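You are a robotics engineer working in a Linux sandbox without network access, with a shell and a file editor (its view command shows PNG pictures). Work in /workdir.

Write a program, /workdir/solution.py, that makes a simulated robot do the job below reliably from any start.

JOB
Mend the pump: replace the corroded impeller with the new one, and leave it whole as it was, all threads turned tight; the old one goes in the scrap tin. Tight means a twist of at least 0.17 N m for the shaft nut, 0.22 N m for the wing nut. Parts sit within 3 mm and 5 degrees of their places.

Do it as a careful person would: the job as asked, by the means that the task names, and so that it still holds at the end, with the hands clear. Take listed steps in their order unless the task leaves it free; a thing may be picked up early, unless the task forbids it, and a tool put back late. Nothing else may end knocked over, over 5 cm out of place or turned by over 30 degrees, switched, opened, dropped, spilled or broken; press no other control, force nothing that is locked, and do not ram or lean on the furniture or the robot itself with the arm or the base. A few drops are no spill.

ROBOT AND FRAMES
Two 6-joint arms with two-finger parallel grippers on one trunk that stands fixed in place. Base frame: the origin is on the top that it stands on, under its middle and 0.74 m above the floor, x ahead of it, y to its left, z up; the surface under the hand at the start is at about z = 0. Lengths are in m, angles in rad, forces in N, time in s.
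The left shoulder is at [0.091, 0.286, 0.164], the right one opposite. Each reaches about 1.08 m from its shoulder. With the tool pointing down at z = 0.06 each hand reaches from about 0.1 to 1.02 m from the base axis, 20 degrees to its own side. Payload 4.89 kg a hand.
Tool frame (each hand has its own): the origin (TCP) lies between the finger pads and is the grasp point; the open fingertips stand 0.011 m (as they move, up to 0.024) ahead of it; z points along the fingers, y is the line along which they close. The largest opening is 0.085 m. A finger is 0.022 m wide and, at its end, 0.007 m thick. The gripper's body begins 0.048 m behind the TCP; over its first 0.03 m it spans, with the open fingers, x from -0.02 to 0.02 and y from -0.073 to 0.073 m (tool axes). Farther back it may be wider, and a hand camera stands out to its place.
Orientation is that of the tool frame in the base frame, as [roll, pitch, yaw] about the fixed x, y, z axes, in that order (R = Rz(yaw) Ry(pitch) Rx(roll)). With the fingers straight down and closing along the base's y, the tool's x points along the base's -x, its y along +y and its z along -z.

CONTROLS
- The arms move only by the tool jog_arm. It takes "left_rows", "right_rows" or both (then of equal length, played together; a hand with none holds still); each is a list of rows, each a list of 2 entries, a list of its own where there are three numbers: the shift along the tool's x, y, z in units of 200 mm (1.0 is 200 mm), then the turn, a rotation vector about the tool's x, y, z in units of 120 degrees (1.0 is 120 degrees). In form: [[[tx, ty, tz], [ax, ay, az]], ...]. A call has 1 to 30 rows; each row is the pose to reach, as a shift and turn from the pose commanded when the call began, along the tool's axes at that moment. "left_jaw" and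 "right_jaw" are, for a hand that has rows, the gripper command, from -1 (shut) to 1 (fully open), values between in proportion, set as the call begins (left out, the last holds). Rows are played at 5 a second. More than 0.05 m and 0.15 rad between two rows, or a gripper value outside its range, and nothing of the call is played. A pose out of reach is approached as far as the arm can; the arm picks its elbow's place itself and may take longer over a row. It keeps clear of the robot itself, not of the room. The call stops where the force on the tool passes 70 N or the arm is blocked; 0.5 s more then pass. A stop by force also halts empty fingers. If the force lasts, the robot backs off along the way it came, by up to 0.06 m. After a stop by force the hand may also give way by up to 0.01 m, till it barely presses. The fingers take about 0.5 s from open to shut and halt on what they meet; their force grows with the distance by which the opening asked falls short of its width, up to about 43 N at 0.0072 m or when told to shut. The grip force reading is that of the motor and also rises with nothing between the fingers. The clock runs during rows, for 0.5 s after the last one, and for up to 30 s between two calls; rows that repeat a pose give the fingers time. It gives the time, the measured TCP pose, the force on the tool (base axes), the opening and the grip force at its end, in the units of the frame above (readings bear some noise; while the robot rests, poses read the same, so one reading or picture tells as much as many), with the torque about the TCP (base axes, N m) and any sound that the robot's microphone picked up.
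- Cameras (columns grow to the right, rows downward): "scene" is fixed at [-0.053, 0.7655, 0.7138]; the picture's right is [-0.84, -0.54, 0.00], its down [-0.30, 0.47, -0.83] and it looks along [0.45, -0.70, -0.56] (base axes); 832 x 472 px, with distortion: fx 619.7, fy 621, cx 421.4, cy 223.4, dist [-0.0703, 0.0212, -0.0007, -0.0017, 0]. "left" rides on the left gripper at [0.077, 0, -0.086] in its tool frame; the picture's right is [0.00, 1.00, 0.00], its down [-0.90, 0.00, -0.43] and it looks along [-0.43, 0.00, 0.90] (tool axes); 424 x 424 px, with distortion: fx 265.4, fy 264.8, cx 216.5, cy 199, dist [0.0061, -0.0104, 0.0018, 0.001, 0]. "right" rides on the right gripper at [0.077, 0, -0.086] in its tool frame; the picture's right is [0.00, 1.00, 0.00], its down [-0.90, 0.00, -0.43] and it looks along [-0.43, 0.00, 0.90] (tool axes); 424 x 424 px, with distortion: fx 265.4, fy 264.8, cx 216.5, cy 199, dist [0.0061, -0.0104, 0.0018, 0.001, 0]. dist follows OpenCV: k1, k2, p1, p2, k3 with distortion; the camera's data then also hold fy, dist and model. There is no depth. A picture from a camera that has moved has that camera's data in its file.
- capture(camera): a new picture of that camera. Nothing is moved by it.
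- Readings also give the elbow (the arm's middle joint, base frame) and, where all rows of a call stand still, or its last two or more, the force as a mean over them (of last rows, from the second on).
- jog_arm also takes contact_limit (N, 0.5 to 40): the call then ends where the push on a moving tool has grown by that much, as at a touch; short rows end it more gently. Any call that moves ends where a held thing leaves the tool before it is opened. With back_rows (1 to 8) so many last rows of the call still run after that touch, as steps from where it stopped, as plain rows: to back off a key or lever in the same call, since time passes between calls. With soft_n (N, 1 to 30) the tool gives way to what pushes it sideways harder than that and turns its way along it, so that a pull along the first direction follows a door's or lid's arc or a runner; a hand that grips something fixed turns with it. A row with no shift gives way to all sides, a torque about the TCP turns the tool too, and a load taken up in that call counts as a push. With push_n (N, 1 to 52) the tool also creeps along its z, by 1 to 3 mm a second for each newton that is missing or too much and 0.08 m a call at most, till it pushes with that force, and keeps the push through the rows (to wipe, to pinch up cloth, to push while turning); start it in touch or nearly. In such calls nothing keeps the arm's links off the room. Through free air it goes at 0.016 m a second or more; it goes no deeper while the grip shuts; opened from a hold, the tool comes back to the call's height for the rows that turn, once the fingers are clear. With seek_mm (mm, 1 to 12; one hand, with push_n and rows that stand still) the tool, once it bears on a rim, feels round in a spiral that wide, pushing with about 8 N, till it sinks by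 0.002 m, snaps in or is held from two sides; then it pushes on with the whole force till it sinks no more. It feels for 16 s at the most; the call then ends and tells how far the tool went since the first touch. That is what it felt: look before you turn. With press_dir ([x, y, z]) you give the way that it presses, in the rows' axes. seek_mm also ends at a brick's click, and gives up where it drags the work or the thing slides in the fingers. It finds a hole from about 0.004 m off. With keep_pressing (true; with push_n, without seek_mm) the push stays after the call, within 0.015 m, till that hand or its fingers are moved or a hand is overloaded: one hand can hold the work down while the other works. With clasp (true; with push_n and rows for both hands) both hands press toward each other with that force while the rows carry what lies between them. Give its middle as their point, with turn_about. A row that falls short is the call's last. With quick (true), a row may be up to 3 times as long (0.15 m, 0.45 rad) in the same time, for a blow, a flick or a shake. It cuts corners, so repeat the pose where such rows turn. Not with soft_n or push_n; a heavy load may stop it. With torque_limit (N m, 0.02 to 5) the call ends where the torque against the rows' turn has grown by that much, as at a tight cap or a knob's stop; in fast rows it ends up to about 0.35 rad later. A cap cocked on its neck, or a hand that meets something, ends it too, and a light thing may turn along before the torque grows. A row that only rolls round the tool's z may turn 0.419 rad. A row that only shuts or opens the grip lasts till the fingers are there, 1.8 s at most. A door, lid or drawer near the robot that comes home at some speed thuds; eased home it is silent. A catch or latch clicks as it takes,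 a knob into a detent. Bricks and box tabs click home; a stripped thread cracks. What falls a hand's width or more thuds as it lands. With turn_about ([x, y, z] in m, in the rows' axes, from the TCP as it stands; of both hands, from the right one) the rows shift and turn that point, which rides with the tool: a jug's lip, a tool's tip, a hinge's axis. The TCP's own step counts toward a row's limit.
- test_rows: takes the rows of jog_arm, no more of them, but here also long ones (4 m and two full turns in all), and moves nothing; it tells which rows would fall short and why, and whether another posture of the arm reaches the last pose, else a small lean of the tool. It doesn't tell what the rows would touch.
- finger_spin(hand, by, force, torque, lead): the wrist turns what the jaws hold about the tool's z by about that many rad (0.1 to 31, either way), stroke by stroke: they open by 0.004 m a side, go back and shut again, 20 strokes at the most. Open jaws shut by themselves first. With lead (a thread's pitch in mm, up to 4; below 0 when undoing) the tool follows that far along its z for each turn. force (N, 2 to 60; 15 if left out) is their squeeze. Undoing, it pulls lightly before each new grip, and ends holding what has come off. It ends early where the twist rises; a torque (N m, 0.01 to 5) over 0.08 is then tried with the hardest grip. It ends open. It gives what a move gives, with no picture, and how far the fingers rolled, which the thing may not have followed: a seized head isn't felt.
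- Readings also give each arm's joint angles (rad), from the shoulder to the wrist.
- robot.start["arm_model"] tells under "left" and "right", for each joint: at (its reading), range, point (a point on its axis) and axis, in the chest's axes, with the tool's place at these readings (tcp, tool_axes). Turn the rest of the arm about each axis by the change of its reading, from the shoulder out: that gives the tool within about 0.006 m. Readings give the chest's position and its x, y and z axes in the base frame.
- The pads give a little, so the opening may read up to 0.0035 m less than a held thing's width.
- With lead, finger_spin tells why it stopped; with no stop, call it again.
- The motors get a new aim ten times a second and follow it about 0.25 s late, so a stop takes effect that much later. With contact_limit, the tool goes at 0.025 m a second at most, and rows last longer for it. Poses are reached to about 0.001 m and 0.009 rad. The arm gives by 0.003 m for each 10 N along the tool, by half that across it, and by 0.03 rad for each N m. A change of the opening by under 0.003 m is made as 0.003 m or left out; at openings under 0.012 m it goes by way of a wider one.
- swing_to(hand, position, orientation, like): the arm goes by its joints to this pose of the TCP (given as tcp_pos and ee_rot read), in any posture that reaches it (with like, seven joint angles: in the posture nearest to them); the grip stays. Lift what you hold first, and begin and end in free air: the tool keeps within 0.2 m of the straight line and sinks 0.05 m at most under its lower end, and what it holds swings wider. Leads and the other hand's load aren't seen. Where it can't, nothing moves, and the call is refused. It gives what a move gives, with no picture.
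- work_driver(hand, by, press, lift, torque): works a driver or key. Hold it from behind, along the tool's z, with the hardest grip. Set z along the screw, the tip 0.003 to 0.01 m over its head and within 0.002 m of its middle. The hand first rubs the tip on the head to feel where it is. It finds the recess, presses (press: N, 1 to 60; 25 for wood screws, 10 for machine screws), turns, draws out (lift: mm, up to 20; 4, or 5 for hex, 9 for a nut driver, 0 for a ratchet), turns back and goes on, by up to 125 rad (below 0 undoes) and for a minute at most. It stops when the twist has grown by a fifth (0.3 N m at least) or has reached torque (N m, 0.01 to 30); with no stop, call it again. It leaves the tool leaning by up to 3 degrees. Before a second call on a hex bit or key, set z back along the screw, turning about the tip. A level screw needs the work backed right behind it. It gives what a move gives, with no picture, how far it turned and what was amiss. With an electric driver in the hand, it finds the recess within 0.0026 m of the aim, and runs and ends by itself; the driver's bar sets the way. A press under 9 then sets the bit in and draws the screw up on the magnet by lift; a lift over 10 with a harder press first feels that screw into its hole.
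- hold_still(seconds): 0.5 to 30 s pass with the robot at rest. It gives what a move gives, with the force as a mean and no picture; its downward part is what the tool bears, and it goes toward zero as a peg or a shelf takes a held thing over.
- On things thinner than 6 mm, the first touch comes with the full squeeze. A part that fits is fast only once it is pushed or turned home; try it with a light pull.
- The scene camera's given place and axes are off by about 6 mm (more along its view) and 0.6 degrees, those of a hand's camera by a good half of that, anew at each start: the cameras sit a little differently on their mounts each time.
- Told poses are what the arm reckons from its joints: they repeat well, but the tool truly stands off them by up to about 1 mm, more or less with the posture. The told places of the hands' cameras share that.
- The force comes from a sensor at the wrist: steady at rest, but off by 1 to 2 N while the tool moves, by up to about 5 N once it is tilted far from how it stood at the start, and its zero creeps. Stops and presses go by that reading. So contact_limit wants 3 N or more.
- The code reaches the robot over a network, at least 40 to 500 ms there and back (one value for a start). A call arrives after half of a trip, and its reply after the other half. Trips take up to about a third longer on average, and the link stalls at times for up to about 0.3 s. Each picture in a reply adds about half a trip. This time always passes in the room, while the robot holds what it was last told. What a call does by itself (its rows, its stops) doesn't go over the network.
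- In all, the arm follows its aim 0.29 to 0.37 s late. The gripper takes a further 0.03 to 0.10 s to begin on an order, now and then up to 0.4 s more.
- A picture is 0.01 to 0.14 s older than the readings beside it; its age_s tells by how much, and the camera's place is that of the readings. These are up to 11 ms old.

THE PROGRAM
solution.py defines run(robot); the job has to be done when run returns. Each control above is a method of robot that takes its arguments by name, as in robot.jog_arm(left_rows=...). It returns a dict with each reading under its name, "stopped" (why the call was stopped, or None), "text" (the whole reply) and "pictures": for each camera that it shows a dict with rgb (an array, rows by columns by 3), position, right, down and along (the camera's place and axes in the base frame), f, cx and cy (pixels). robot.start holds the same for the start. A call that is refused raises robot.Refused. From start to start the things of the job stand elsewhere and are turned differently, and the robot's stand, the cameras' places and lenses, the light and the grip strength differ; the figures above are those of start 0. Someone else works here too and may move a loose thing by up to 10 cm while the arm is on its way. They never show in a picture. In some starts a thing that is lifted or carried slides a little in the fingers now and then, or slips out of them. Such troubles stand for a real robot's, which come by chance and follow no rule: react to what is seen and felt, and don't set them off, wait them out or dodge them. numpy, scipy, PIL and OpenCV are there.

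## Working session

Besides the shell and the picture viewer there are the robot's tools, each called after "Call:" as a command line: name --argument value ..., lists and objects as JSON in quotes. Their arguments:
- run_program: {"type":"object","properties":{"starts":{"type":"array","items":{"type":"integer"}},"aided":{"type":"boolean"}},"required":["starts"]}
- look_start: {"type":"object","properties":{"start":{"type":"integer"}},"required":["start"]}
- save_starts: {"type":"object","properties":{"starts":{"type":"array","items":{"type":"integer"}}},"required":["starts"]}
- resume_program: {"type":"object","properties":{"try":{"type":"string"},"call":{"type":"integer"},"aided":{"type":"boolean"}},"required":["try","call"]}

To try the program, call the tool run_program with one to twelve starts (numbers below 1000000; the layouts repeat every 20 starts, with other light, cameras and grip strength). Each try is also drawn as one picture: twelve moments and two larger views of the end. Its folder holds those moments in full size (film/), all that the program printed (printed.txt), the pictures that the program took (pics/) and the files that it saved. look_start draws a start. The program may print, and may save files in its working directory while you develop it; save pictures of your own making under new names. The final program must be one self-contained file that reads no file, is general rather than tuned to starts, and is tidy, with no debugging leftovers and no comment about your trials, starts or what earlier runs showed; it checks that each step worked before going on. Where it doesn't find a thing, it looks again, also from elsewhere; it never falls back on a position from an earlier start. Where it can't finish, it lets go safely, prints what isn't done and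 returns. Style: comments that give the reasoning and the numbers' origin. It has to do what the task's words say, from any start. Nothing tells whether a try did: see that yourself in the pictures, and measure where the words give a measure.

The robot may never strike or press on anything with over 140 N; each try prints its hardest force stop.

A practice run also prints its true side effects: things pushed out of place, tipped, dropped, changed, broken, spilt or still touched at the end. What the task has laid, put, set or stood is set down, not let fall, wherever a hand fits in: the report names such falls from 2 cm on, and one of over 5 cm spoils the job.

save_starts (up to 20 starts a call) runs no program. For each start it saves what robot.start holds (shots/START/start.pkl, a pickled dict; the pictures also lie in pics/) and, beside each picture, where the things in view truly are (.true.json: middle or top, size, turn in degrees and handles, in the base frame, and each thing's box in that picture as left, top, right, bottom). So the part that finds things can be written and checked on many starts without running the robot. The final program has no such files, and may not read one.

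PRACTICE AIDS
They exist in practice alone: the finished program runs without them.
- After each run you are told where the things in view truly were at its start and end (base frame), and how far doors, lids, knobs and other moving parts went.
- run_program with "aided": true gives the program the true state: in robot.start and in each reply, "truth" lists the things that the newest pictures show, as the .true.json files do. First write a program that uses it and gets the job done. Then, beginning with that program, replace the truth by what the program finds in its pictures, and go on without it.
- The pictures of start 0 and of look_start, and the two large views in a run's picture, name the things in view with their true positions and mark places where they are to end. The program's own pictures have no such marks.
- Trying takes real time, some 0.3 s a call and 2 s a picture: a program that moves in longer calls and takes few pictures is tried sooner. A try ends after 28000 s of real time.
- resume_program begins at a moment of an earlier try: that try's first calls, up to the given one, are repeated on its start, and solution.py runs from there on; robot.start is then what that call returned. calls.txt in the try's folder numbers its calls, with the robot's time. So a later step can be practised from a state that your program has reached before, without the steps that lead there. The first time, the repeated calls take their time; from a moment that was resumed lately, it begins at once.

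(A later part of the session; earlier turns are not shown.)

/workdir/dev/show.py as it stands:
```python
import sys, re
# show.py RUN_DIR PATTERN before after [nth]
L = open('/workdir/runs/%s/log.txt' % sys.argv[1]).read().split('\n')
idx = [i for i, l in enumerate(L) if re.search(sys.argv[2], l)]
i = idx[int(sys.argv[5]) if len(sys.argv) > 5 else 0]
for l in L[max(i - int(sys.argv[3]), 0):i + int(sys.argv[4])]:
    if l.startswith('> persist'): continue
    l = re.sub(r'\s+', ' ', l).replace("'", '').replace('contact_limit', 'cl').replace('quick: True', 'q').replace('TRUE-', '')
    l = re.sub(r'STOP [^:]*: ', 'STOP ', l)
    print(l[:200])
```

```bash
cd /workdir && python dev/show.py 026_start10 "new impeller has slid" 22 50 | cut -c1-200; grep -h "SEE new impeller" runs/026_start10/log.txt | grep -B0 "0.19" | cut -c1-170
```

```text
> put_on <new impeller [0.3579 0.0477 0. ] 0.689>
> pick_up <new impeller [0.3579 0.0477 0. ] 0.689>
#485 t=1069.9 l r2 {} [ 0.216 -0.0075 0.1627] y1.011 F [0.2 0.9 0.7] Tz -0.01 w 0.0399 g 0.0 
#486 t=1071.8 l r5 {q, jaw: -0.06} [0.3583 0.0476 0.163 ] y1.994 F [0.1 0.7 0.6] Tz 0.0 w 0.0399 g 0.1 
#487 t=1073.2 l r2 {} [0.3578 0.0472 0.1294] y1.996 F [0.3 0.6 1.4] Tz 0.02 w 0.0399 g 0.1 
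#488 t=1076.2 l r10 {cl: 8} [0.3585 0.0472 0.0896] y1.996 F [0. 0.5 1. ] Tz 0.01 w 0.0399 g 0.1 
#489 t=1076.2 capture m-c [ 0.6 -0.5 0.6]
SEE new impeller True pic 489 agree 0.68 [0.3582 0.051 0. ] 0.664 moved [0.3 3.3] err [0.2 3. 0. ] dyaw -1.0 tilt 0
> grasp <new impeller [0.3582 0.051 0. ] 0.664> 1.9730 0.0000
#490 t=1078.0 l r2 {} [0.3583 0.0508 0.0893] y1.978 F [0.3 0. 0.9] Tz -0.01 w 0.0399 g 0.0 
#491 t=1081.2 l r11 {cl: 6} [0.3583 0.0507 0.039 ] y1.978 F [0. 0.8 1. ] Tz 0.01 w 0.0399 g 0.1 
#492 t=1082.9 l r3 {jaw: -1.0} [0.3582 0.0507 0.039 ] y1.969 F [-0.2 0.3 1.3] Tz 0.01 w 0.0257 g 42.2 
#493 t=1082.9 capture m-c [-0. -0.3 0. ]
SEE new impeller True pic 493 agree 0.44 [0.3584 0.0528 0. ] 0.330 moved [0.1 1.9] err [-0.6 3.8 0. ] dyaw -19.1 tilt 0
#494 t=1086.6 l r11 {cl: 15} [0.3582 0.0509 0.089 ] y1.969 F [ 0.4 0.7 -1.6] Tz -0.02 w 0.0257 g 43.1 IN-HAND [ 1.9 0.1 39. ] tilt 0 yaw 15
> insert <new impeller [0.3584 0.0528 0. ] 0.330>
#495 t=1088.8 l r6 {} [0.3581 0.0502 0.2508] y1.967 F [ 0.2 0.9 -1.7] Tz -0.01 w 0.0257 g 43.0 IN-HAND [ 1.6 -0.3 38.8] tilt 0 yaw 15
#496 t=1092.7 l r15 {} [0.2389 0.1497 0.2512] y0.090 F [ 0.6 0.2 -1.2] Tz 0.0 w 0.0257 g 42.8 IN-HAND [ 2. 0.3 39.2] tilt 0 yaw 15
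#497 t=1094.7 l r5 {cl: 8} [0.2385 0.1492 0.2316] y0.090 F [ 0.2 0.6 -1. ] Tz 0.01 w 0.0257 g 42.9 IN-HAND [ 1.6 -0.1 39.6] tilt 0 yaw 15
> check_hold
#498 t=1094.7 capture m-c [-0. -1. 0.6]
SEE new impeller False pic 498 agree 0.38 [0.2406 0.1495 0.1926] -1.549 moved [0. 0.] err [3.6 0.5 0.6] dyaw -18.7 tilt 0
!! Setback: the new impeller has slid in the fingers
> recover <new impeller [0.2406 0.1495 0.1926] -1.549>
#499 t=1098.6 l r12 {cl: 15} [0.2389 0.1498 0.2814] y0.090 F [ 0.6 0.6 -1.8] Tz -0.01 w 0.0257 g 42.4 IN-HAND [ 2. 0.3 39.4] tilt 0 yaw 15
> lay_down
= free_spot [0.33 0.3 0. ]
#500 t=1100.8 l r6 {} [0.3277 0.2991 0.2816] y0.090 F [ 0.4 0.8 -1.5] Tz 0.01 w 0.0257 g 43.0 IN-HAND [ 1.8 -0. 39.6] tilt 0 yaw 15
#501 t=1102.9 l r6 {} [0.3276 0.2989 0.0895] y0.090 F [ 0.2 0.8 -1.1] Tz 0.01 w 0.0257 g 43.3 IN-HAND [ 1.7 0.2 39.5] tilt 0 yaw 15
> set_down [0.3278 0.2998 0.039 ] 0.0000
#502 t=1105.7 l r9 {cl: 4} [0.3279 0.2997 0.051 ] y0.090 F [-0.1 0.4 -1.3] Tz 0.02 w 0.0257 g 43.1 IN-HAND [ 2. 0.4 40. ] tilt 0 yaw 15
#503 t=1108.7 l r15 {cl: 3} [0.3281 0.2997 0.0394] y0.090 F [ 0.2 1.1 -1.2] Tz 0.01 w 0.0257 g 42.7 STOP the force on the tool changed by as muc IN-HAND [ 2.2 0.4 39.4] tilt 0 yaw 15
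> let_go
#504 t=1110.2 l r3 {jaw: -0.07} [0.3282 0.2997 0.0395] y0.081 F [0.4 0.6 0.8] Tz 0.0 w 0.0399 g 0.0 
#505 t=1112.2 l r5 {} [0.328 0.2996 0.0892] y0.081 F [0.4 0.6 0.1] Tz -0.01 w 0.0399 g 0.2 
#506 t=1112.2 capture m-c [-0.1 -0.1 -0.2]
SEE new impeller True pic 506 agree 0.67 [0.3283 0.3008 0. ] -1.234 moved [-2. 0.9] err [2.3 0.8 0. ] dyaw -0.7 tilt 0
> put_on <new impeller [0.3283 0.3008 0. ] -1.234>
> pick_up <new impeller [0.3283 0.3008 0. ] -1.234>
#507 t=1114.5 l r4 {q, jaw: -0.06} [0.328 0.3008 0.0898] y-0.707 F [0.3 0.9 0.3] Tz -0.01 w 0.0399 g 0.2 
#508 t=1114.5 capture m-c [-0.3 -0. 0.4]
SEE new impeller True pic 508 agree 0.60 [0.329 0.2989 0. ] -1.208 moved [ 0.7 -1.9] err [ 3. -1.1 0. ] dyaw 0.8 tilt 0
> grasp <new impeller [0.329 0.2989 0. ] -1.208> -0.6843 0.0000
#509 t=1116.6 l r2 {} [0.3291 0.2988 0.0887] y-0.681 F [0.3 0.8 0.2] Tz 0.0 w 0.0399 g 0.1 
#510 t=1120.0 l r12 {cl: 6} [0.3292 0.2987 0.0393] y-0.681 F [0.2 1. 1. ] Tz 0.02 w 0.0399 g 0.0 
#511 t=1122.1 l r3 {jaw: -1.0} [0.3291 0.2987 0.0393] y-0.683 F [-0.2 1.1 1.8] Tz -0.02 w 0.0257 g 42.9 
#512 t=1122.1 capture m-c [ 0.1 -0.2 0.3]
SEE new impeller True pic 512 agree 0.43 [0.3293 0.2986 0. ] -1.081 moved [ 0.3 -0.3] err [ 2.3 -1.4 0. ] dyaw 8.1 tilt 0
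#513 t=1125.8 l r11 {cl: 15} [0.3288 0.2988 0.0893] y-0.681 F [ 0.2 0.6 -2.1] Tz 0.0 w 0.0257 g 42.6 IN-HAND [ 2.2 -0.1 39.3] tilt 0 yaw 59
> insert <new impeller [0.3293 0.2986 0. ] -1.081>
#514 t=1128.0 l r6 {} [0.3284 0.299 0.2512] y-0.681 F [ 0.3 1. -1.8] Tz 0.0 w 0.0257 g 42.9 IN-HAND [ 3.1 0.1 39.2] tilt 0 yaw 59
#515 t=1130.1 l r6 {} [0.24 0.1511 0.2513] y-1.156 F [ 0.5 1. -1.3] Tz 0.01 w 0.0257 g 43.1 IN-HAND [ 3.2 0.3 39.3] tilt 0 yaw 58
#516 t=1132.1 l r5 {cl: 8} [0.24 0.1516 0.2314] y-1.156 F [ 0.3 0.7 -1. ] Tz 0.01 w 0.0257 g 43.1 IN-HAND [ 2.8 0.1 39.4] tilt 0 yaw 58
> check_hold
#517 t=1132.1 capture m-c [-0.5 1.1 0.1]
SEE new impeller False pic 517 agree 0.38 [0.2401 0.1513 0.1921] -1.554 moved [0. 0.] err [ 1.1 -2.7 0.1] dyaw 9.0 tilt 0
!! Setback: the new impeller has slid in the fingers
> recover <new impeller [0.2401 0.1513 0.1921] -1.554>
#518 t=1135.9 l r12 {cl: 15} [0.2404 0.151 0.2813] y-1.156 F [ 0.1 0.5 -1.7] Tz 0.0 w 0.0257 g 42.6 IN-HAND [ 3.5 -0. 39.3] tilt 0 yaw 58
> lay_down
= free_spot [0.33 0.3 0. ]
#519 t=1138.1 l r6 {} [0.3297 0.3008 0.2816] y-1.156 F [ 0.1 0.1 -1.1] Tz 0.0 w 0.0257 g 43.2 IN-HAND [ 2.5 0.3 39.6] tilt 0 yaw 58
#520 t=1140.3 l r6 {} [0.3297 0.3001 0.0893] y-1.156 F [ 0.9 0.5 -1.4] Tz 0.02 w 0.0257 g 43.2 IN-HAND [ 3.5 -0.3 39.3] tilt 0 yaw 58
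> set_down [0.3299 0.3003 0.0393] 0.0000
#521 t=1143.0 l r9 {cl: 4} [0.3304 0.3001 0.0515] y-1.156 F [ 0.5 1.1 -1.2] Tz 0.01 w 0.0257 g 42.3 IN-HAND [ 3.4 -0. 39.5] tilt 0 yaw 58
#522 t=1146.0 l r15 {cl: 3} [0.3305 0.3001 0.0395] y-1.156 F [ 0.3 0.8 -0.9] Tz 0.0 w 0.0257 g 43.0 STOP the force on the tool changed by as muc IN-HAND [ 3.4 -0.1 39.5] tilt 0 yaw 58
> let_go
#523 t=1147.6 l r3 {jaw: -0.07} [0.3306 0.3001 0.0396] y-1.156 F [0.5 0.7 0.9] Tz 0.0 w 0.0399 g 0.0 
#524 t=1149.5 l r5 {} [0.3297 0.3011 0.0889] y-1.156 F [0.1 0.6 0.1] Tz -0.01 w 0.0399 g 0.0 
#525 t=1149.5 capture m-c [-0.8 1. -0.6]
SEE new impeller True pic 525 agree 0.70 [0.3303 0.3017 0. ] -1.685 moved [-0.3 1.9] err [ 0.3 -1.3 0. ] dyaw 1.5 tilt 0
> put_on <new impeller [0.3303 0.3017 0. ] -1.685>
SEE new impeller False pic 498 agree 0.38 [0.2406 0.1495 0.1926] -1.549 moved [0. 0.] err [3.6 0.5 0.6] dyaw -18.7 tilt 0
--
SEE new impeller False pic 517 agree 0.38 [0.2401 0.1513 0.1921] -1.554 moved [0. 0.] err [ 1.1 -2.7  0.1] dyaw 9.0 tilt 0
--
SEE new impeller False pic 536 agree 0.41 [0.2405 0.15   0.1917] 0.016 moved [0. 0.] err [ 0.5 -1.  -0.3] dyaw -0.1 tilt 0
--
SEE new impeller False pic 555 agree 0.33 [0.2411 0.1498 0.192 ] 1.593 moved [0. 0.] err [ 0.1 -0.2  0. ] dyaw 1.3 tilt 0
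--
SEE new impeller False pic 576 agree 0.41 [0.2404 0.1499 0.1916] -3.122 moved [0. 0.] err [ 0.4 -0.1 -0.4] dyaw -0.9 tilt 0
--
SEE new impeller False pic 595 agree 0.43 [0.2406 0.1505 0.1918] -1.552 moved [0. 0.] err [ 0.6 -2.5 -0.2] dyaw -1.9 tilt 0
--
SEE new impeller False pic 615 agree 0.42 [0.2406 0.1502 0.1916] 0.015 moved [0. 0.] err [ 0.6 -0.8  0.6] dyaw -0.1 tilt 0
--
SEE new impeller False pic 634 agree 0.49 [0.2415 0.15   0.1923] 1.589 moved [0. 0.] err [ 1.5 -3.   0.3] dyaw -6.0 tilt 0
--
SEE new impeller False pic 655 agree 0.46 [0.241  0.1501 0.1921] -3.126 moved [0. 0.] err [ 3.  -2.9  0.1] dyaw -28.1 tilt 0
--
SEE new impeller False pic 674 agree 0.42 [0.2408 0.15   0.1925] -3.120 moved [0. 0.] err [ 2.8 -1.   0.5] dyaw 5.3 tilt 0
```

```bash
cd /workdir && ls && wc -l src/*.py && cat build.sh && ls runs | tail -30
```

```text
__pycache__
build.sh
dev
pics
runs
shots
solution.py
src
start0
tmp
   85 src/a_head.py
  199 src/b_vision.py
  207 src/c_parts.py
   65 src/d_bench.py
  126 src/e_arm.py
  822 src/f_job.py
  116 src/z_debug.py
 1620 total
#!/bin/bash
cd /workdir/src; cat a_head.py c_parts.py b_vision.py d_bench.py e_arm.py f_job.py > ../solution.py
[ "$1" = final ] || cat z_debug.py >> ../solution.py
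python -m py_compile ../solution.py && wc -l ../solution.py
024_start118
024_start119
024_start120
024_start121
024_start122
024_start123
025_start124
025_start125
025_start126
025_start127
025_start128
025_start129
025_start130
025_start131
025_start132
025_start133
025_start134
025_start135
026_start0
026_start1
026_start10
026_start11
026_start12
026_start17
026_start19
026_start2
026_start3
026_start5
026_start7
026_start8
```

```bash
cd /workdir && cat src/a_head.py src/c_parts.py
```

```text
"""Mends the pump with the left arm: wing nuts, cover, diffuser plate and shaft nut come off,
the corroded impeller goes in the scrap tin, the new one goes in, and all is put back tight.

Things are found by matching their edges in the hand camera's pictures; every seat, thread
and twist is checked by feel. Lengths are in m, angles in rad, forces in N.
"""
from dataclasses import dataclass
from typing import NamedTuple

import cv2
import numpy as np
from scipy.ndimage import distance_transform_edt, map_coordinates
from scipy.spatial.transform import Rotation

PI = np.pi
UP = np.array([0.0, 0.0, 1.0])
FULLY_OPEN = 0.085
WRIST = 0.242  # from the TCP back to the wrist's middle


class GiveUp(Exception):
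    """The job cannot be carried on."""


class Setback(Exception):
    """A step went wrong, and is worth another go."""


# ---------------------------------------------------------------------------------- geometry

def rot(vector):
    return Rotation.from_rotvec(vector).as_matrix()


def rot_z(angle):
    return rot(angle * UP)


def hand_axes(yaw, lean=0.0):
    """The tool's axes with the fingers down. The camera is on the side opposite heading(yaw);
    a lean swings the fingertips towards that heading."""
    return rot_z(yaw) @ rot([0.0, -lean, 0.0]) @ np.diag([-1.0, 1.0, -1.0])


def wrist_of(place, yaw, lean):
    return place - WRIST * hand_axes(yaw, lean)[:, 2]


def heading(angle):
    return np.array([np.cos(angle), np.sin(angle), 0.0])


def yaw_of(axes):
    return np.arctan2(-axes[0, 1], axes[1, 1])


def wrap(angle, period=2 * PI):
    return (angle + period / 2) % period - period / 2


def at_height(point, z):
    return np.array([point[0], point[1], z])


def apart(a, b):
    """Level distance."""
    return np.linalg.norm(np.asarray(a)[..., :2] - np.asarray(b)[..., :2], axis=-1)


def inside(places, posts):
    """Whether even a nut at these places would reach into any of the posts (x, y, top, radius)."""
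    return np.any([(apart(places, post) < post[3] + 0.01) & (places[..., 2] < post[2] - 0.006)
                   for post in posts], 0)


def unit(vectors):
    return vectors / np.linalg.norm(vectors, axis=-1, keepdims=True)


def fingertip(opening):
    """How far the fingertips stand ahead of the TCP: they swing on links of 57.5 mm,
    from 11 mm when open to 24 mm when shut."""
    return np.sqrt(0.0575 ** 2 - (opening / 2 - 0.0055) ** 2) - 0.033


# ------------------------------------------------------------------------------------- parts

def ring(radius, z, count, faces=(90, 0), outline=False):
    """Samples of a round edge; a row is point, tangent, the normals of the two faces that meet
    there (given as elevations in degrees) and whether it only shows as an outline."""
    out = np.array([heading(a) for a in np.arange(count) * 2 * PI / count])
    normals = [out * np.cos(e) + UP * np.sin(e) for e in np.radians(faces)]
    return np.hstack([out * radius + z * UP, np.cross(UP, out), *normals,
                      np.full((count, 1), outline)])


def line(start, end, count, faces=(UP, UP)):
    """Samples of a straight edge, in rows as those of ring."""
    start, end = np.array(start), np.array(end)
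    points = start + (end - start) * (np.arange(count)[:, None] + 0.5) / count
    return np.hstack([points, np.tile([*unit(end - start), *faces[0], *faces[1], 0], (count, 1))])


def shifted(edges, offset):
    return edges + np.r_[offset, np.zeros(10)]


def turned(edges, axes):
    return np.c_[(edges[:, :12].reshape(-1, 3) @ axes.T).reshape(-1, 12), edges[:, 12]]


def spun(edges, angles):
    """Copies of the edges, turned about z."""
    return np.vstack([turned(edges, rot_z(angle)) for angle in angles])


def blade(profile, half):
    """The edges of a plate that is 2 * half thick along y and has this (x, z) profile."""
    edges = []
    for (x0, z0), (x1, z1) in zip(profile, profile[1:]):
        face = unit(np.array([z0 - z1, 0, x1 - x0]))
        count = round(np.hypot(x1 - x0, z1 - z0) / 0.0015)
        edges += [line((x0, y, z0), (x1, y, z1), count, (face, (0, np.sign(y), 0)))
                  for y in (-half, half)]
        edges.append(line((x1, -half / 2, z1), (x1, half / 2, z1), 2, (face, face)))
    return np.vstack(edges)


THIRDS = (0.0, 2 * PI / 3, -2 * PI / 3)
QUARTERS = (0.0, PI / 2, PI, -PI / 2)
STUD_CIRCLE = 0.074
NO_EDGES = np.zeros((0, 13))
SLACK = 0.014  # fingers that are this much wider than a part clear it, but not yet its neighbours


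@dataclass(eq=False)
class Kind:
    """A kind of thing, as measured in close pictures and by touch; heights are over its foot."""
    outline: np.ndarray  # level edges, by which it is searched for
    marks: np.ndarray    # further edges, which tell how it is turned
    period: float        # the turn after which it looks the same; 0 if it is round
    body: list           # upright cylinders (x, y, top, radius) that enclose it, the hub first
    telling: float = 0.55  # the agreement that tells it from all else at close range
    grip: float = 0.0    # height of the TCP that holds it
    width: float = 0.0   # what the fingers close on
    seat: float = 0.0    # height of its foot in the pump
    entry: float = 0.0   # how far over the seat its foot meets the studs or the shaft
    fits: float = PI     # the turn after which it sits in the pump as it did
    play: float = 0.0    # how far it can turn on its studs or shaft
    tipped: float = 0.0  # for a nut that has fallen over: by how much,
    standing: object = None  # and its kind when upright

    def __post_init__(self):
        self.edges = np.vstack([self.outline, self.marks])
        self.height = max(top for _, _, top, _ in self.body)
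        self.radius = max(np.hypot(x, y) + radius for x, y, _, radius in self.body)
        self.opening = self.width + SLACK


@dataclass(eq=False)
class Thread:
    """How a nut is run along its thread."""
    pitch: float
    stroke: float   # the turn of one stroke
    opening: float  # the opening with which the fingers turn back round the nut
    grip: float     # height of the TCP that runs it down
    start: float    # how far over the seat its foot rests before the thread takes
    tight: float    # the twist that the job asks for, N m
    enough: float   # the twist that is accepted: readings are off by 0.05, and a nut rubs
    aim: float      # the twist at which turning ends

    @property
    def lead(self):
        """How far one stroke takes the nut."""
        return self.pitch * self.stroke / (2 * PI)


WING = [(0.0067, 0.010), (0.0108, 0.022), (0.0153, 0.022), (0.018, 0.0183), (0.018, 0.0123),
        (0.0135, 0.005), (0.0088, 0.002)]
WING_NUT = Kind(  # shiny and small, so that only half of its edges ever show
    np.vstack([ring(0.0088, 0.009, 24), ring(0.0042, 0.009, 14, (90, 180))]),
    spun(blade(WING[:5], 0.002), (0, PI)),
    period=PI, body=[(0, 0, 0.022, 0.009), (0.013, 0, 0.022, 0.005), (-0.013, 0, 0.022, 0.005)],
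    telling=0.28, grip=0.0255, width=0.018, seat=0.163, entry=0.012)
COVER = Kind(
    np.vstack([ring(0.0118, 0.052, 36, (90, 180)), ring(0.017, 0.052, 30),
               ring(0.056, 0.007, 60, (70, 0), True)]),
    spun(shifted(np.vstack([ring(0.00435, 0.0078, 16, (90, 180)),
                            ring(0.0105, 0.0078, 24)[np.r_[0:7, 18:24]]]),
                 (STUD_CIRCLE, 0, 0)), THIRDS),
    period=2 * PI / 3,
    body=[(0, 0, 0.052, 0.03), (0, 0, 0.02, 0.056),
          *[(*0.069 * heading(third)[:2], 0.008, 0.016) for third in THIRDS]],
    grip=0.058, width=0.034, seat=0.155, entry=0.020, fits=2 * PI, play=0.008)
DIFFUSER = Kind(
    np.vstack([ring(0.047, 0.0057, 60, (80, 0), True), ring(0.047, 0.0, 60, (-90, 0), True),
               ring(0.0211, 0.0267, 30), ring(0.01585, 0.0267, 30, (90, 180))]),
    NO_EDGES,
    period=0.0, body=[(0, 0, 0.027, 0.021), (0, 0, 0.008, 0.047)],
    telling=0.65, grip=0.033, width=0.042, seat=0.1485, entry=0.025, fits=2 * PI)
SHAFT_NUT = Kind(  # its sides mirror the bench; only the dome's shoulder shows
    np.vstack([ring(0.01225, 0.0108, 36, (30, 0)), ring(0.0115, 0.0124, 36, (30, 50), True)]),
    NO_EDGES,
    period=0.0, body=[(0, 0, 0.016, 0.0125)],
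    telling=0.65, grip=0.0265, width=0.0245, seat=0.157, entry=0.010)
IMPELLER = Kind(
    np.vstack([ring(0.0379, 0.003, 60, (80, 0)), ring(0.0129, 0.0255, 30)]),
    spun(line((0.0048, -0.0034, 0.0255), (0.0048, 0.0034, 0.0255), 6), QUARTERS),
    period=PI / 2, body=[(0, 0, 0.026, 0.013), (0, 0, 0.014, 0.038)],
    telling=0.6, grip=0.039, width=0.026, seat=0.131, entry=0.036, fits=PI / 2, play=0.06)
TIN = Kind(
    spun(np.vstack([line((x, -0.05, 0.031), (x, 0.05, 0.031), 12) for x in (0.0615, 0.0653)]),
         QUARTERS),
    NO_EDGES,
    period=PI / 2,
    body=[(0, 0, 0.031, 0.066),
          *[(*0.057 * heading(PI / 4 + quarter)[:2], 0.031, 0.03) for quarter in QUARTERS]],
    telling=0.35)
TIN_FLOOR = 0.004

# A wing nut is carried by its hub, which keeps it upright, but run down by its wings' faces.
THREADS = {WING_NUT: Thread(pitch=0.00125, stroke=PI, opening=0.046, grip=0.0375, start=0.0078,
                            tight=0.22, enough=0.5, aim=0.65),
           SHAFT_NUT: Thread(pitch=0.001, stroke=4.5, opening=0.038, grip=0.0265, start=0.0064,
                             tight=0.17, enough=0.24, aim=0.45)}


def fallen(nut, edges, degrees, pinch, width, period, telling, lift=0.0):
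    """A nut that has tipped over, so that its base faces along x. Its place is under the point,
    pinch up its axis, where the fingers take it with their tips a millimetre over the bench."""
    edges = turned(shifted(edges, -pinch * UP), rot([0.0, -np.radians(degrees), 0.0]))
    edges = shifted(edges, (lift - edges[:, 2].min()) * UP)
    facing_up = edges[:, [8, 11]].max(1) > -0.3
    return Kind(edges[facing_up], NO_EDGES, period, [(0, 0, edges[:, 2].max(), width / 2)], telling,
                fingertip(width) + 0.001, width, tipped=np.radians(degrees), standing=nut)


# The ways in which a nut comes to rest. On its side the shaft nut shows only its knurl, which
# looks the same from either end.
WINGS = np.vstack([ring(0.0088, 0.009, 24), ring(0.0088, 0.0, 24, (-90, 0)),
                   ring(0.0036, 0.0, 14, (-90, 180)), spun(blade(WING, 0.002), (PI / 2, -PI / 2))])
KNURL = np.vstack([ring(0.01225, 0.0108, 36, (0, 0)), ring(0.01225, 0.0, 36, (0, 0)),
                   spun(line((0.012, 0, 0.001), (0.012, 0, 0.01), 3, [(1, 0, 0)] * 2),
                        np.arange(24) * PI / 12)])
BASE = np.vstack([ring(0.01225, 0.0, 36, (-90, -90)), ring(0.0031, 0.0, 36, (-90, -90))])
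FALLEN = [fallen(WING_NUT, WINGS, 90, 0.015, 0.036, 2 * PI, 0.39),
          fallen(WING_NUT, WINGS, 118, 0.015, 0.036, 2 * PI, 0.39),
          fallen(SHAFT_NUT, KNURL, 90, 0.0054, 0.0245, PI, 0.45),
          fallen(SHAFT_NUT, BASE, 180, 0.0054, 0.0245, 0.0, 0.52, lift=0.015)]

# The closed pump shows its cover and, round it, the nuts' hubs and the studs' ends.
STUDS = spun(shifted(np.vstack([ring(0.0088, 0.0168, 24), ring(0.00285, 0.0198, 12)]),
                     (STUD_CIRCLE, 0, 0)), THIRDS)


@dataclass(eq=False)
class Thing:
    """One thing of the job: where its foot is now, and where it sits in the pump."""
    name: str
    kind: Kind
    place: np.ndarray
    yaw: float = 0.0
    seat: np.ndarray = None
    seat_yaw: float = 0.0
    berth: np.ndarray = None  # the place on the bench that is kept free for it
    tilt: tuple = (0.0, 0.0)  # about x and y, if it has come to rest aslant

    @property
    def axes(self):
        return rot([*self.tilt, 0.0]) @ rot_z(self.yaw)

    def over_seat(self, places):
        """Whether at these places it is on its studs or shaft, if not all the way."""
        if self.seat is None:
            return np.False_
        return (apart(places, self.seat) < 0.004) & (places[..., 2] > self.seat[2] - 0.004)

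    @property
    def fitted(self):
        return self.over_seat(self.place)

    @property
    def posts(self):
        body = np.array(self.kind.body)
        return np.c_[self.place + body[:, :3] @ rot_z(self.yaw).T, body[:, 3]]

    def width(self, yaw):
        """What fingers at this yaw meet: across a wing nut, that is its wings' tips."""
        crosswise = self.kind is WING_NUT and abs(wrap(yaw - self.yaw, PI)) > 0.2
        return 2 * self.kind.radius if crosswise else self.kind.width
```

```bash
cd /workdir && cat src/b_vision.py
```

```text
# ------------------------------------------------------------------------------------ vision

GRAIN = 3.0  # grey levels a pixel: smaller colour steps are noise or the bench's mottle


def edge_field(image):
    """Colour steps as complex numbers: the angle is twice the step's direction and the size
    nears 1 for any step well above the grain, so that light and exposure do not matter."""
    step = (cv2.Sobel(image, -1, 1, 0) + 1j * cv2.Sobel(image, -1, 0, 1)) / 8
    return (step ** 2).sum(-1) / ((np.abs(step) ** 2).sum(-1) + GRAIN ** 2)


class View:
    """A hand camera's picture, with the tool's pose at that moment."""

    def __init__(self, picture, arm, mount, pump):
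        self.rgb, self.pump = np.asarray(picture["rgb"]), pump
        self.image = cv2.GaussianBlur(self.rgb.astype(np.float32), (0, 0), 0.7)
        self.field = edge_field(self.image)
        self.tcp, self.tool, self.opening = arm.tcp, arm.axes, arm.opening
        self.told_place, self.told_axes = arm.tcp + arm.axes @ arm.eye, arm.axes @ arm.eye_axes
        self.told_focal = np.array([picture["f"], picture["fy"]], float)
        self.middle = np.array([picture["cx"], picture["cy"]], float)
        self.distortion = picture["dist"]
        self.correct(mount)

    def correct(self, mount):
        """Applies the error of the camera's mount: shift (3), turn (3) and zoom."""
        self.place = self.told_place + self.told_axes @ mount[:3]
        self.axes = self.told_axes @ rot(mount[3:6])
        self.focal = self.told_focal * (1 + mount[6])

    def project(self, points):
        local = (points - self.place) @ self.axes
        flat = np.clip(local[..., :2] / np.maximum(local[..., 2:], 1e-3), -1.5, 1.5)
        x, y = flat[..., 0], flat[..., 1]
        k1, k2, p1, p2, k3 = self.distortion
        r2 = x * x + y * y
        gain = 1 + r2 * (k1 + r2 * (k2 + r2 * k3))
        bent = [x * gain + 2 * p1 * x * y + p2 * (r2 + 2 * x * x),
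                y * gain + 2 * p2 * x * y + p1 * (r2 + 2 * y * y)]
        return np.stack(bent, -1) * self.focal + self.middle

    def sees(self, points, pixels):
        """Whether points are in the picture and not behind a finger, the gripper's body or the
        floor of the pump's housing."""
        eye = (self.place - self.tcp) @ self.tool
        ray = (points - self.place) @ self.tool
        seen = ((pixels > 4) & (pixels < np.array(self.rgb.shape[1::-1]) - 5)).all(-1)
        for x in (0.0115, 0.0, -0.0115):  # the fingers' near edge, middle and far edge
            share = (x - eye[0]) / np.minimum(ray[..., 0], -1e-6)
            beside = np.abs(eye[1] + share * ray[..., 1]) - self.opening / 2
            behind = fingertip(self.opening) - eye[2] - share * ray[..., 2]
            finger = (behind > -0.001) & (beside > -0.001) & (beside < 0.009 + behind)
            seen &= ~((share < 1) & (finger | (behind > 0.06)))
        if self.pump is not None:
            share = (self.place[2] - 0.125) / np.maximum(self.place[2] - points[..., 2:], 1e-6)
            crossing = self.place + share * (points - self.place)
            seen &= (points[..., 2] > 0.125) | (apart(crossing, self.pump) > 0.065)
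        return seen

    def shows_brass(self, points):
        """Whether there is yellow within 6 pixels of points. By this measure, in any light, brass
        has 0.2 to 0.4, and the bench, the tin and the pump have under 0.1."""
        red, green, blue = np.moveaxis(self.image + 10, -1, 0)
        yellow = (green - blue) / (green + blue) - np.abs(red - green) / (red + green)
        near = cv2.dilate(yellow, np.ones((13, 13), np.uint8))
        return map_coordinates(near, np.moveaxis(self.project(points), -1, 0)[::-1], order=0) > 0.14

    def visible(self, edges, axes, place):
        """The samples of a thing's edges that show: their indices, pixels and normals."""
        points = edges[:, :3] @ axes.T + place
        towards = (self.place - points) @ axes
        first, second = ((edges[:, k:k + 3] * towards).sum(1) > 0 for k in (6, 9))
        pixels = self.project(points)
        along = unit(self.project(points + 1e-4 * edges[:, 3:6] @ axes.T) - pixels + 1e-9)
        shows = np.where(edges[:, 12] > 0, first ^ second, first | second)
        shows &= self.sees(points, pixels)
        return np.flatnonzero(shows), pixels[shows], along[shows] @ [[0, 1], [-1, 0]]

    def nearest_steps(self, pixels, normals, reach):
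        """Along each normal: the distance to the best colour step in reach, and its size."""
        offsets = np.arange(-reach - 1, reach + 1.01, 0.5)
        along = normals @ [[0, 1], [-1, 0]]
        spots = (pixels[:, None, None] + offsets[:, None, None] * normals[:, None, None]
                 + np.array([-1, 0, 1])[:, None] * along[:, None, None])
        profile = np.stack([map_coordinates(self.image[..., k], [spots[..., 1], spots[..., 0]],
                                            order=1, mode="nearest").mean(2) for k in range(3)], -1)
        size = np.linalg.norm(profile[:, 2:] - profile[:, :-2], axis=-1)
        left, mid, right, offsets = size[:, :-2], size[:, 1:-1], size[:, 2:], offsets[2:-2]
        peaks = mid * ((mid >= left) & (mid >= right))
        pick = np.argmax(np.sqrt(peaks) * np.exp(-0.5 * (offsets / reach) ** 2), 1)
        left, mid, right, peak = (a[np.arange(len(pick)), pick] for a in (left, mid, right, peaks))
        between = np.clip((left - right) / np.minimum(left - 2 * mid + right, -1e-6), -1, 1)
        return offsets[pick] + 0.25 * between, peak


def agreement(views, edges, axes, place):
    """How well the pictures show these edges at this pose: about 0 by chance, 1 at best."""
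    votes = []
    for view in views:
        _, pixels, normals = view.visible(edges, axes, place)
        field = map_coordinates(view.field, pixels.T[::-1], order=1)
        votes.extend((field * (normals @ [1, -1j]) ** 2).real)
    return np.sum(votes) / max(len(votes), 0.3 * len(edges))


def search(views, edges, centre, half, yaws=(0.0,), coarse=1.0, taken=lambda places: False):
    """The best place and yaw, within half of centre and not taken, of a thing with these roughly
    level edges. The pictures are redrawn as seen from above at each edge's height."""
    cell = coarse * (views[0].place[2] - centre[2]) / views[0].focal[0]
    span, pad = int(half / cell) + 1, int(apart(edges, (0, 0)).max() / cell) + 2
    steps = np.arange(-span - pad, span + pad + 1) * cell
    grid = centre + np.stack([*np.meshgrid(steps, steps), np.zeros((len(steps),) * 2)], -1)
    fields, levels = {}, edges[:, 2] // 0.003
    for level in set(levels):
        z, total, count = edges[levels == level, 2].mean(), 0, 0
        for view in views:
            pixels = view.project(grid + z * UP)
            seen = view.sees(grid + z * UP, pixels)
            plan = cv2.remap(view.image, pixels.astype(np.float32), None, cv2.INTER_LINEAR)
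            total, count = total + seen * edge_field(plan), count + seen
        fields[level] = (total / np.maximum(count, min(len(views), 2))).astype(np.complex64)
    places, size = grid[pad:-pad, pad:-pad], 2 * span + 1
    barred, top = taken(places), (-np.inf, centre, 0.0)
    for yaw in yaws:
        score = -float(len(edges)) * barred
        for edge, level in zip(spun(edges, [yaw]), levels):
            col, row = np.round(edge[:2] / cell).astype(int) + pad
            patch = fields[level][row:row + size, col:col + size]
            score = score - (patch * complex(edge[3], -edge[4]) ** 2).real
        row, col = np.unravel_index(score.argmax(), score.shape)
        if score[row, col] > top[0]:
            top = (score[row, col], places[row, col], yaw)
    return top[1:]


def fit(views, edges, pose, guess, spread, reaches=(3, 2, 1.5, 1.5)):
    """Refines the parameters of pose(x, view) -> (axes, place) till the edges lie on colour
    steps. spread is how far each may be from guess; reaches are search widths in pixels."""
    guess, spread = np.array(guess, float), np.array(spread, float)
    x = guess.copy()
    for reach in reaches:
        slopes, gaps, trust = [np.zeros((0, len(x)))], [], []
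        for view in views:
            shown, pixels, normals = view.visible(edges, *pose(x, view))
            if len(shown) == 0:
                continue
            gap, size = view.nearest_steps(pixels, normals, reach)
            columns = []
            for nudge in np.diag(0.01 * spread):
                axes, place = pose(x + nudge, view)
                moved = view.project(edges[shown, :3] @ axes.T + place)
                columns.append(((moved - pixels) * normals).sum(1) / 0.01)
            slopes.append(np.transpose(columns))
            gaps.extend(gap)
            trust.extend(size ** 2 / (size ** 2 + 4 * GRAIN ** 2))
        slopes, gaps, change = np.vstack(slopes), np.array(gaps), np.zeros(len(x))
        for _ in range(6):  # least squares for 0.5 px of noise, strays weighted down
            weight = np.array(trust) / (1 + ((gaps - slopes @ change) / (0.3 * reach)) ** 2) ** 2
            weighted = slopes.T * weight / 0.5 ** 2
            change = np.linalg.solve(weighted @ slopes + np.eye(len(x)),
                                     weighted @ gaps - (x - guess) / spread)
        x = x + change * spread
    return x


class Match(NamedTuple):
    score: float
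    kind: Kind
    place: np.ndarray
    yaw: float
    tilt: np.ndarray

    @property
    def certainty(self):
        return self.score / self.kind.telling


def best(matches):
    return max(matches, key=lambda found: found.certainty)


def match(views, kind, place, yaw, tilt=(0.0, 0.0), rise=0.0, slant=0.0):
    """Refines a thing's pose; its height and tilt too if they may be off by rise and slant. A free
    tilt always fits a little better, which is taken off the score."""
    def pose(x, _=None):
        return rot([*x[4:], 0.0]) @ rot_z(x[3]), x[:3]

    spread = np.maximum([0.002, 0.002, rise, 0.04, slant, slant], 1e-7)
    x = fit(views, kind.outline, pose, [*place, yaw, *tilt], spread, (4, 3, 2) if rise else (3, 2))
    if len(kind.marks):
        x[3] = max(yaw + np.arange(-0.5, 0.5, 0.02) * kind.period,
                   key=lambda turn: agreement(views, kind.marks, *pose([*x[:3], turn, *x[4:]])))
    x = fit(views, kind.edges, pose, x, spread, (2, 1.5, 1.5))
    return Match(agreement(views, kind.edges, *pose(x)) - 0.3 * slant, kind, x[:3],
                 x[3] if kind.period else yaw, x[4:])
```

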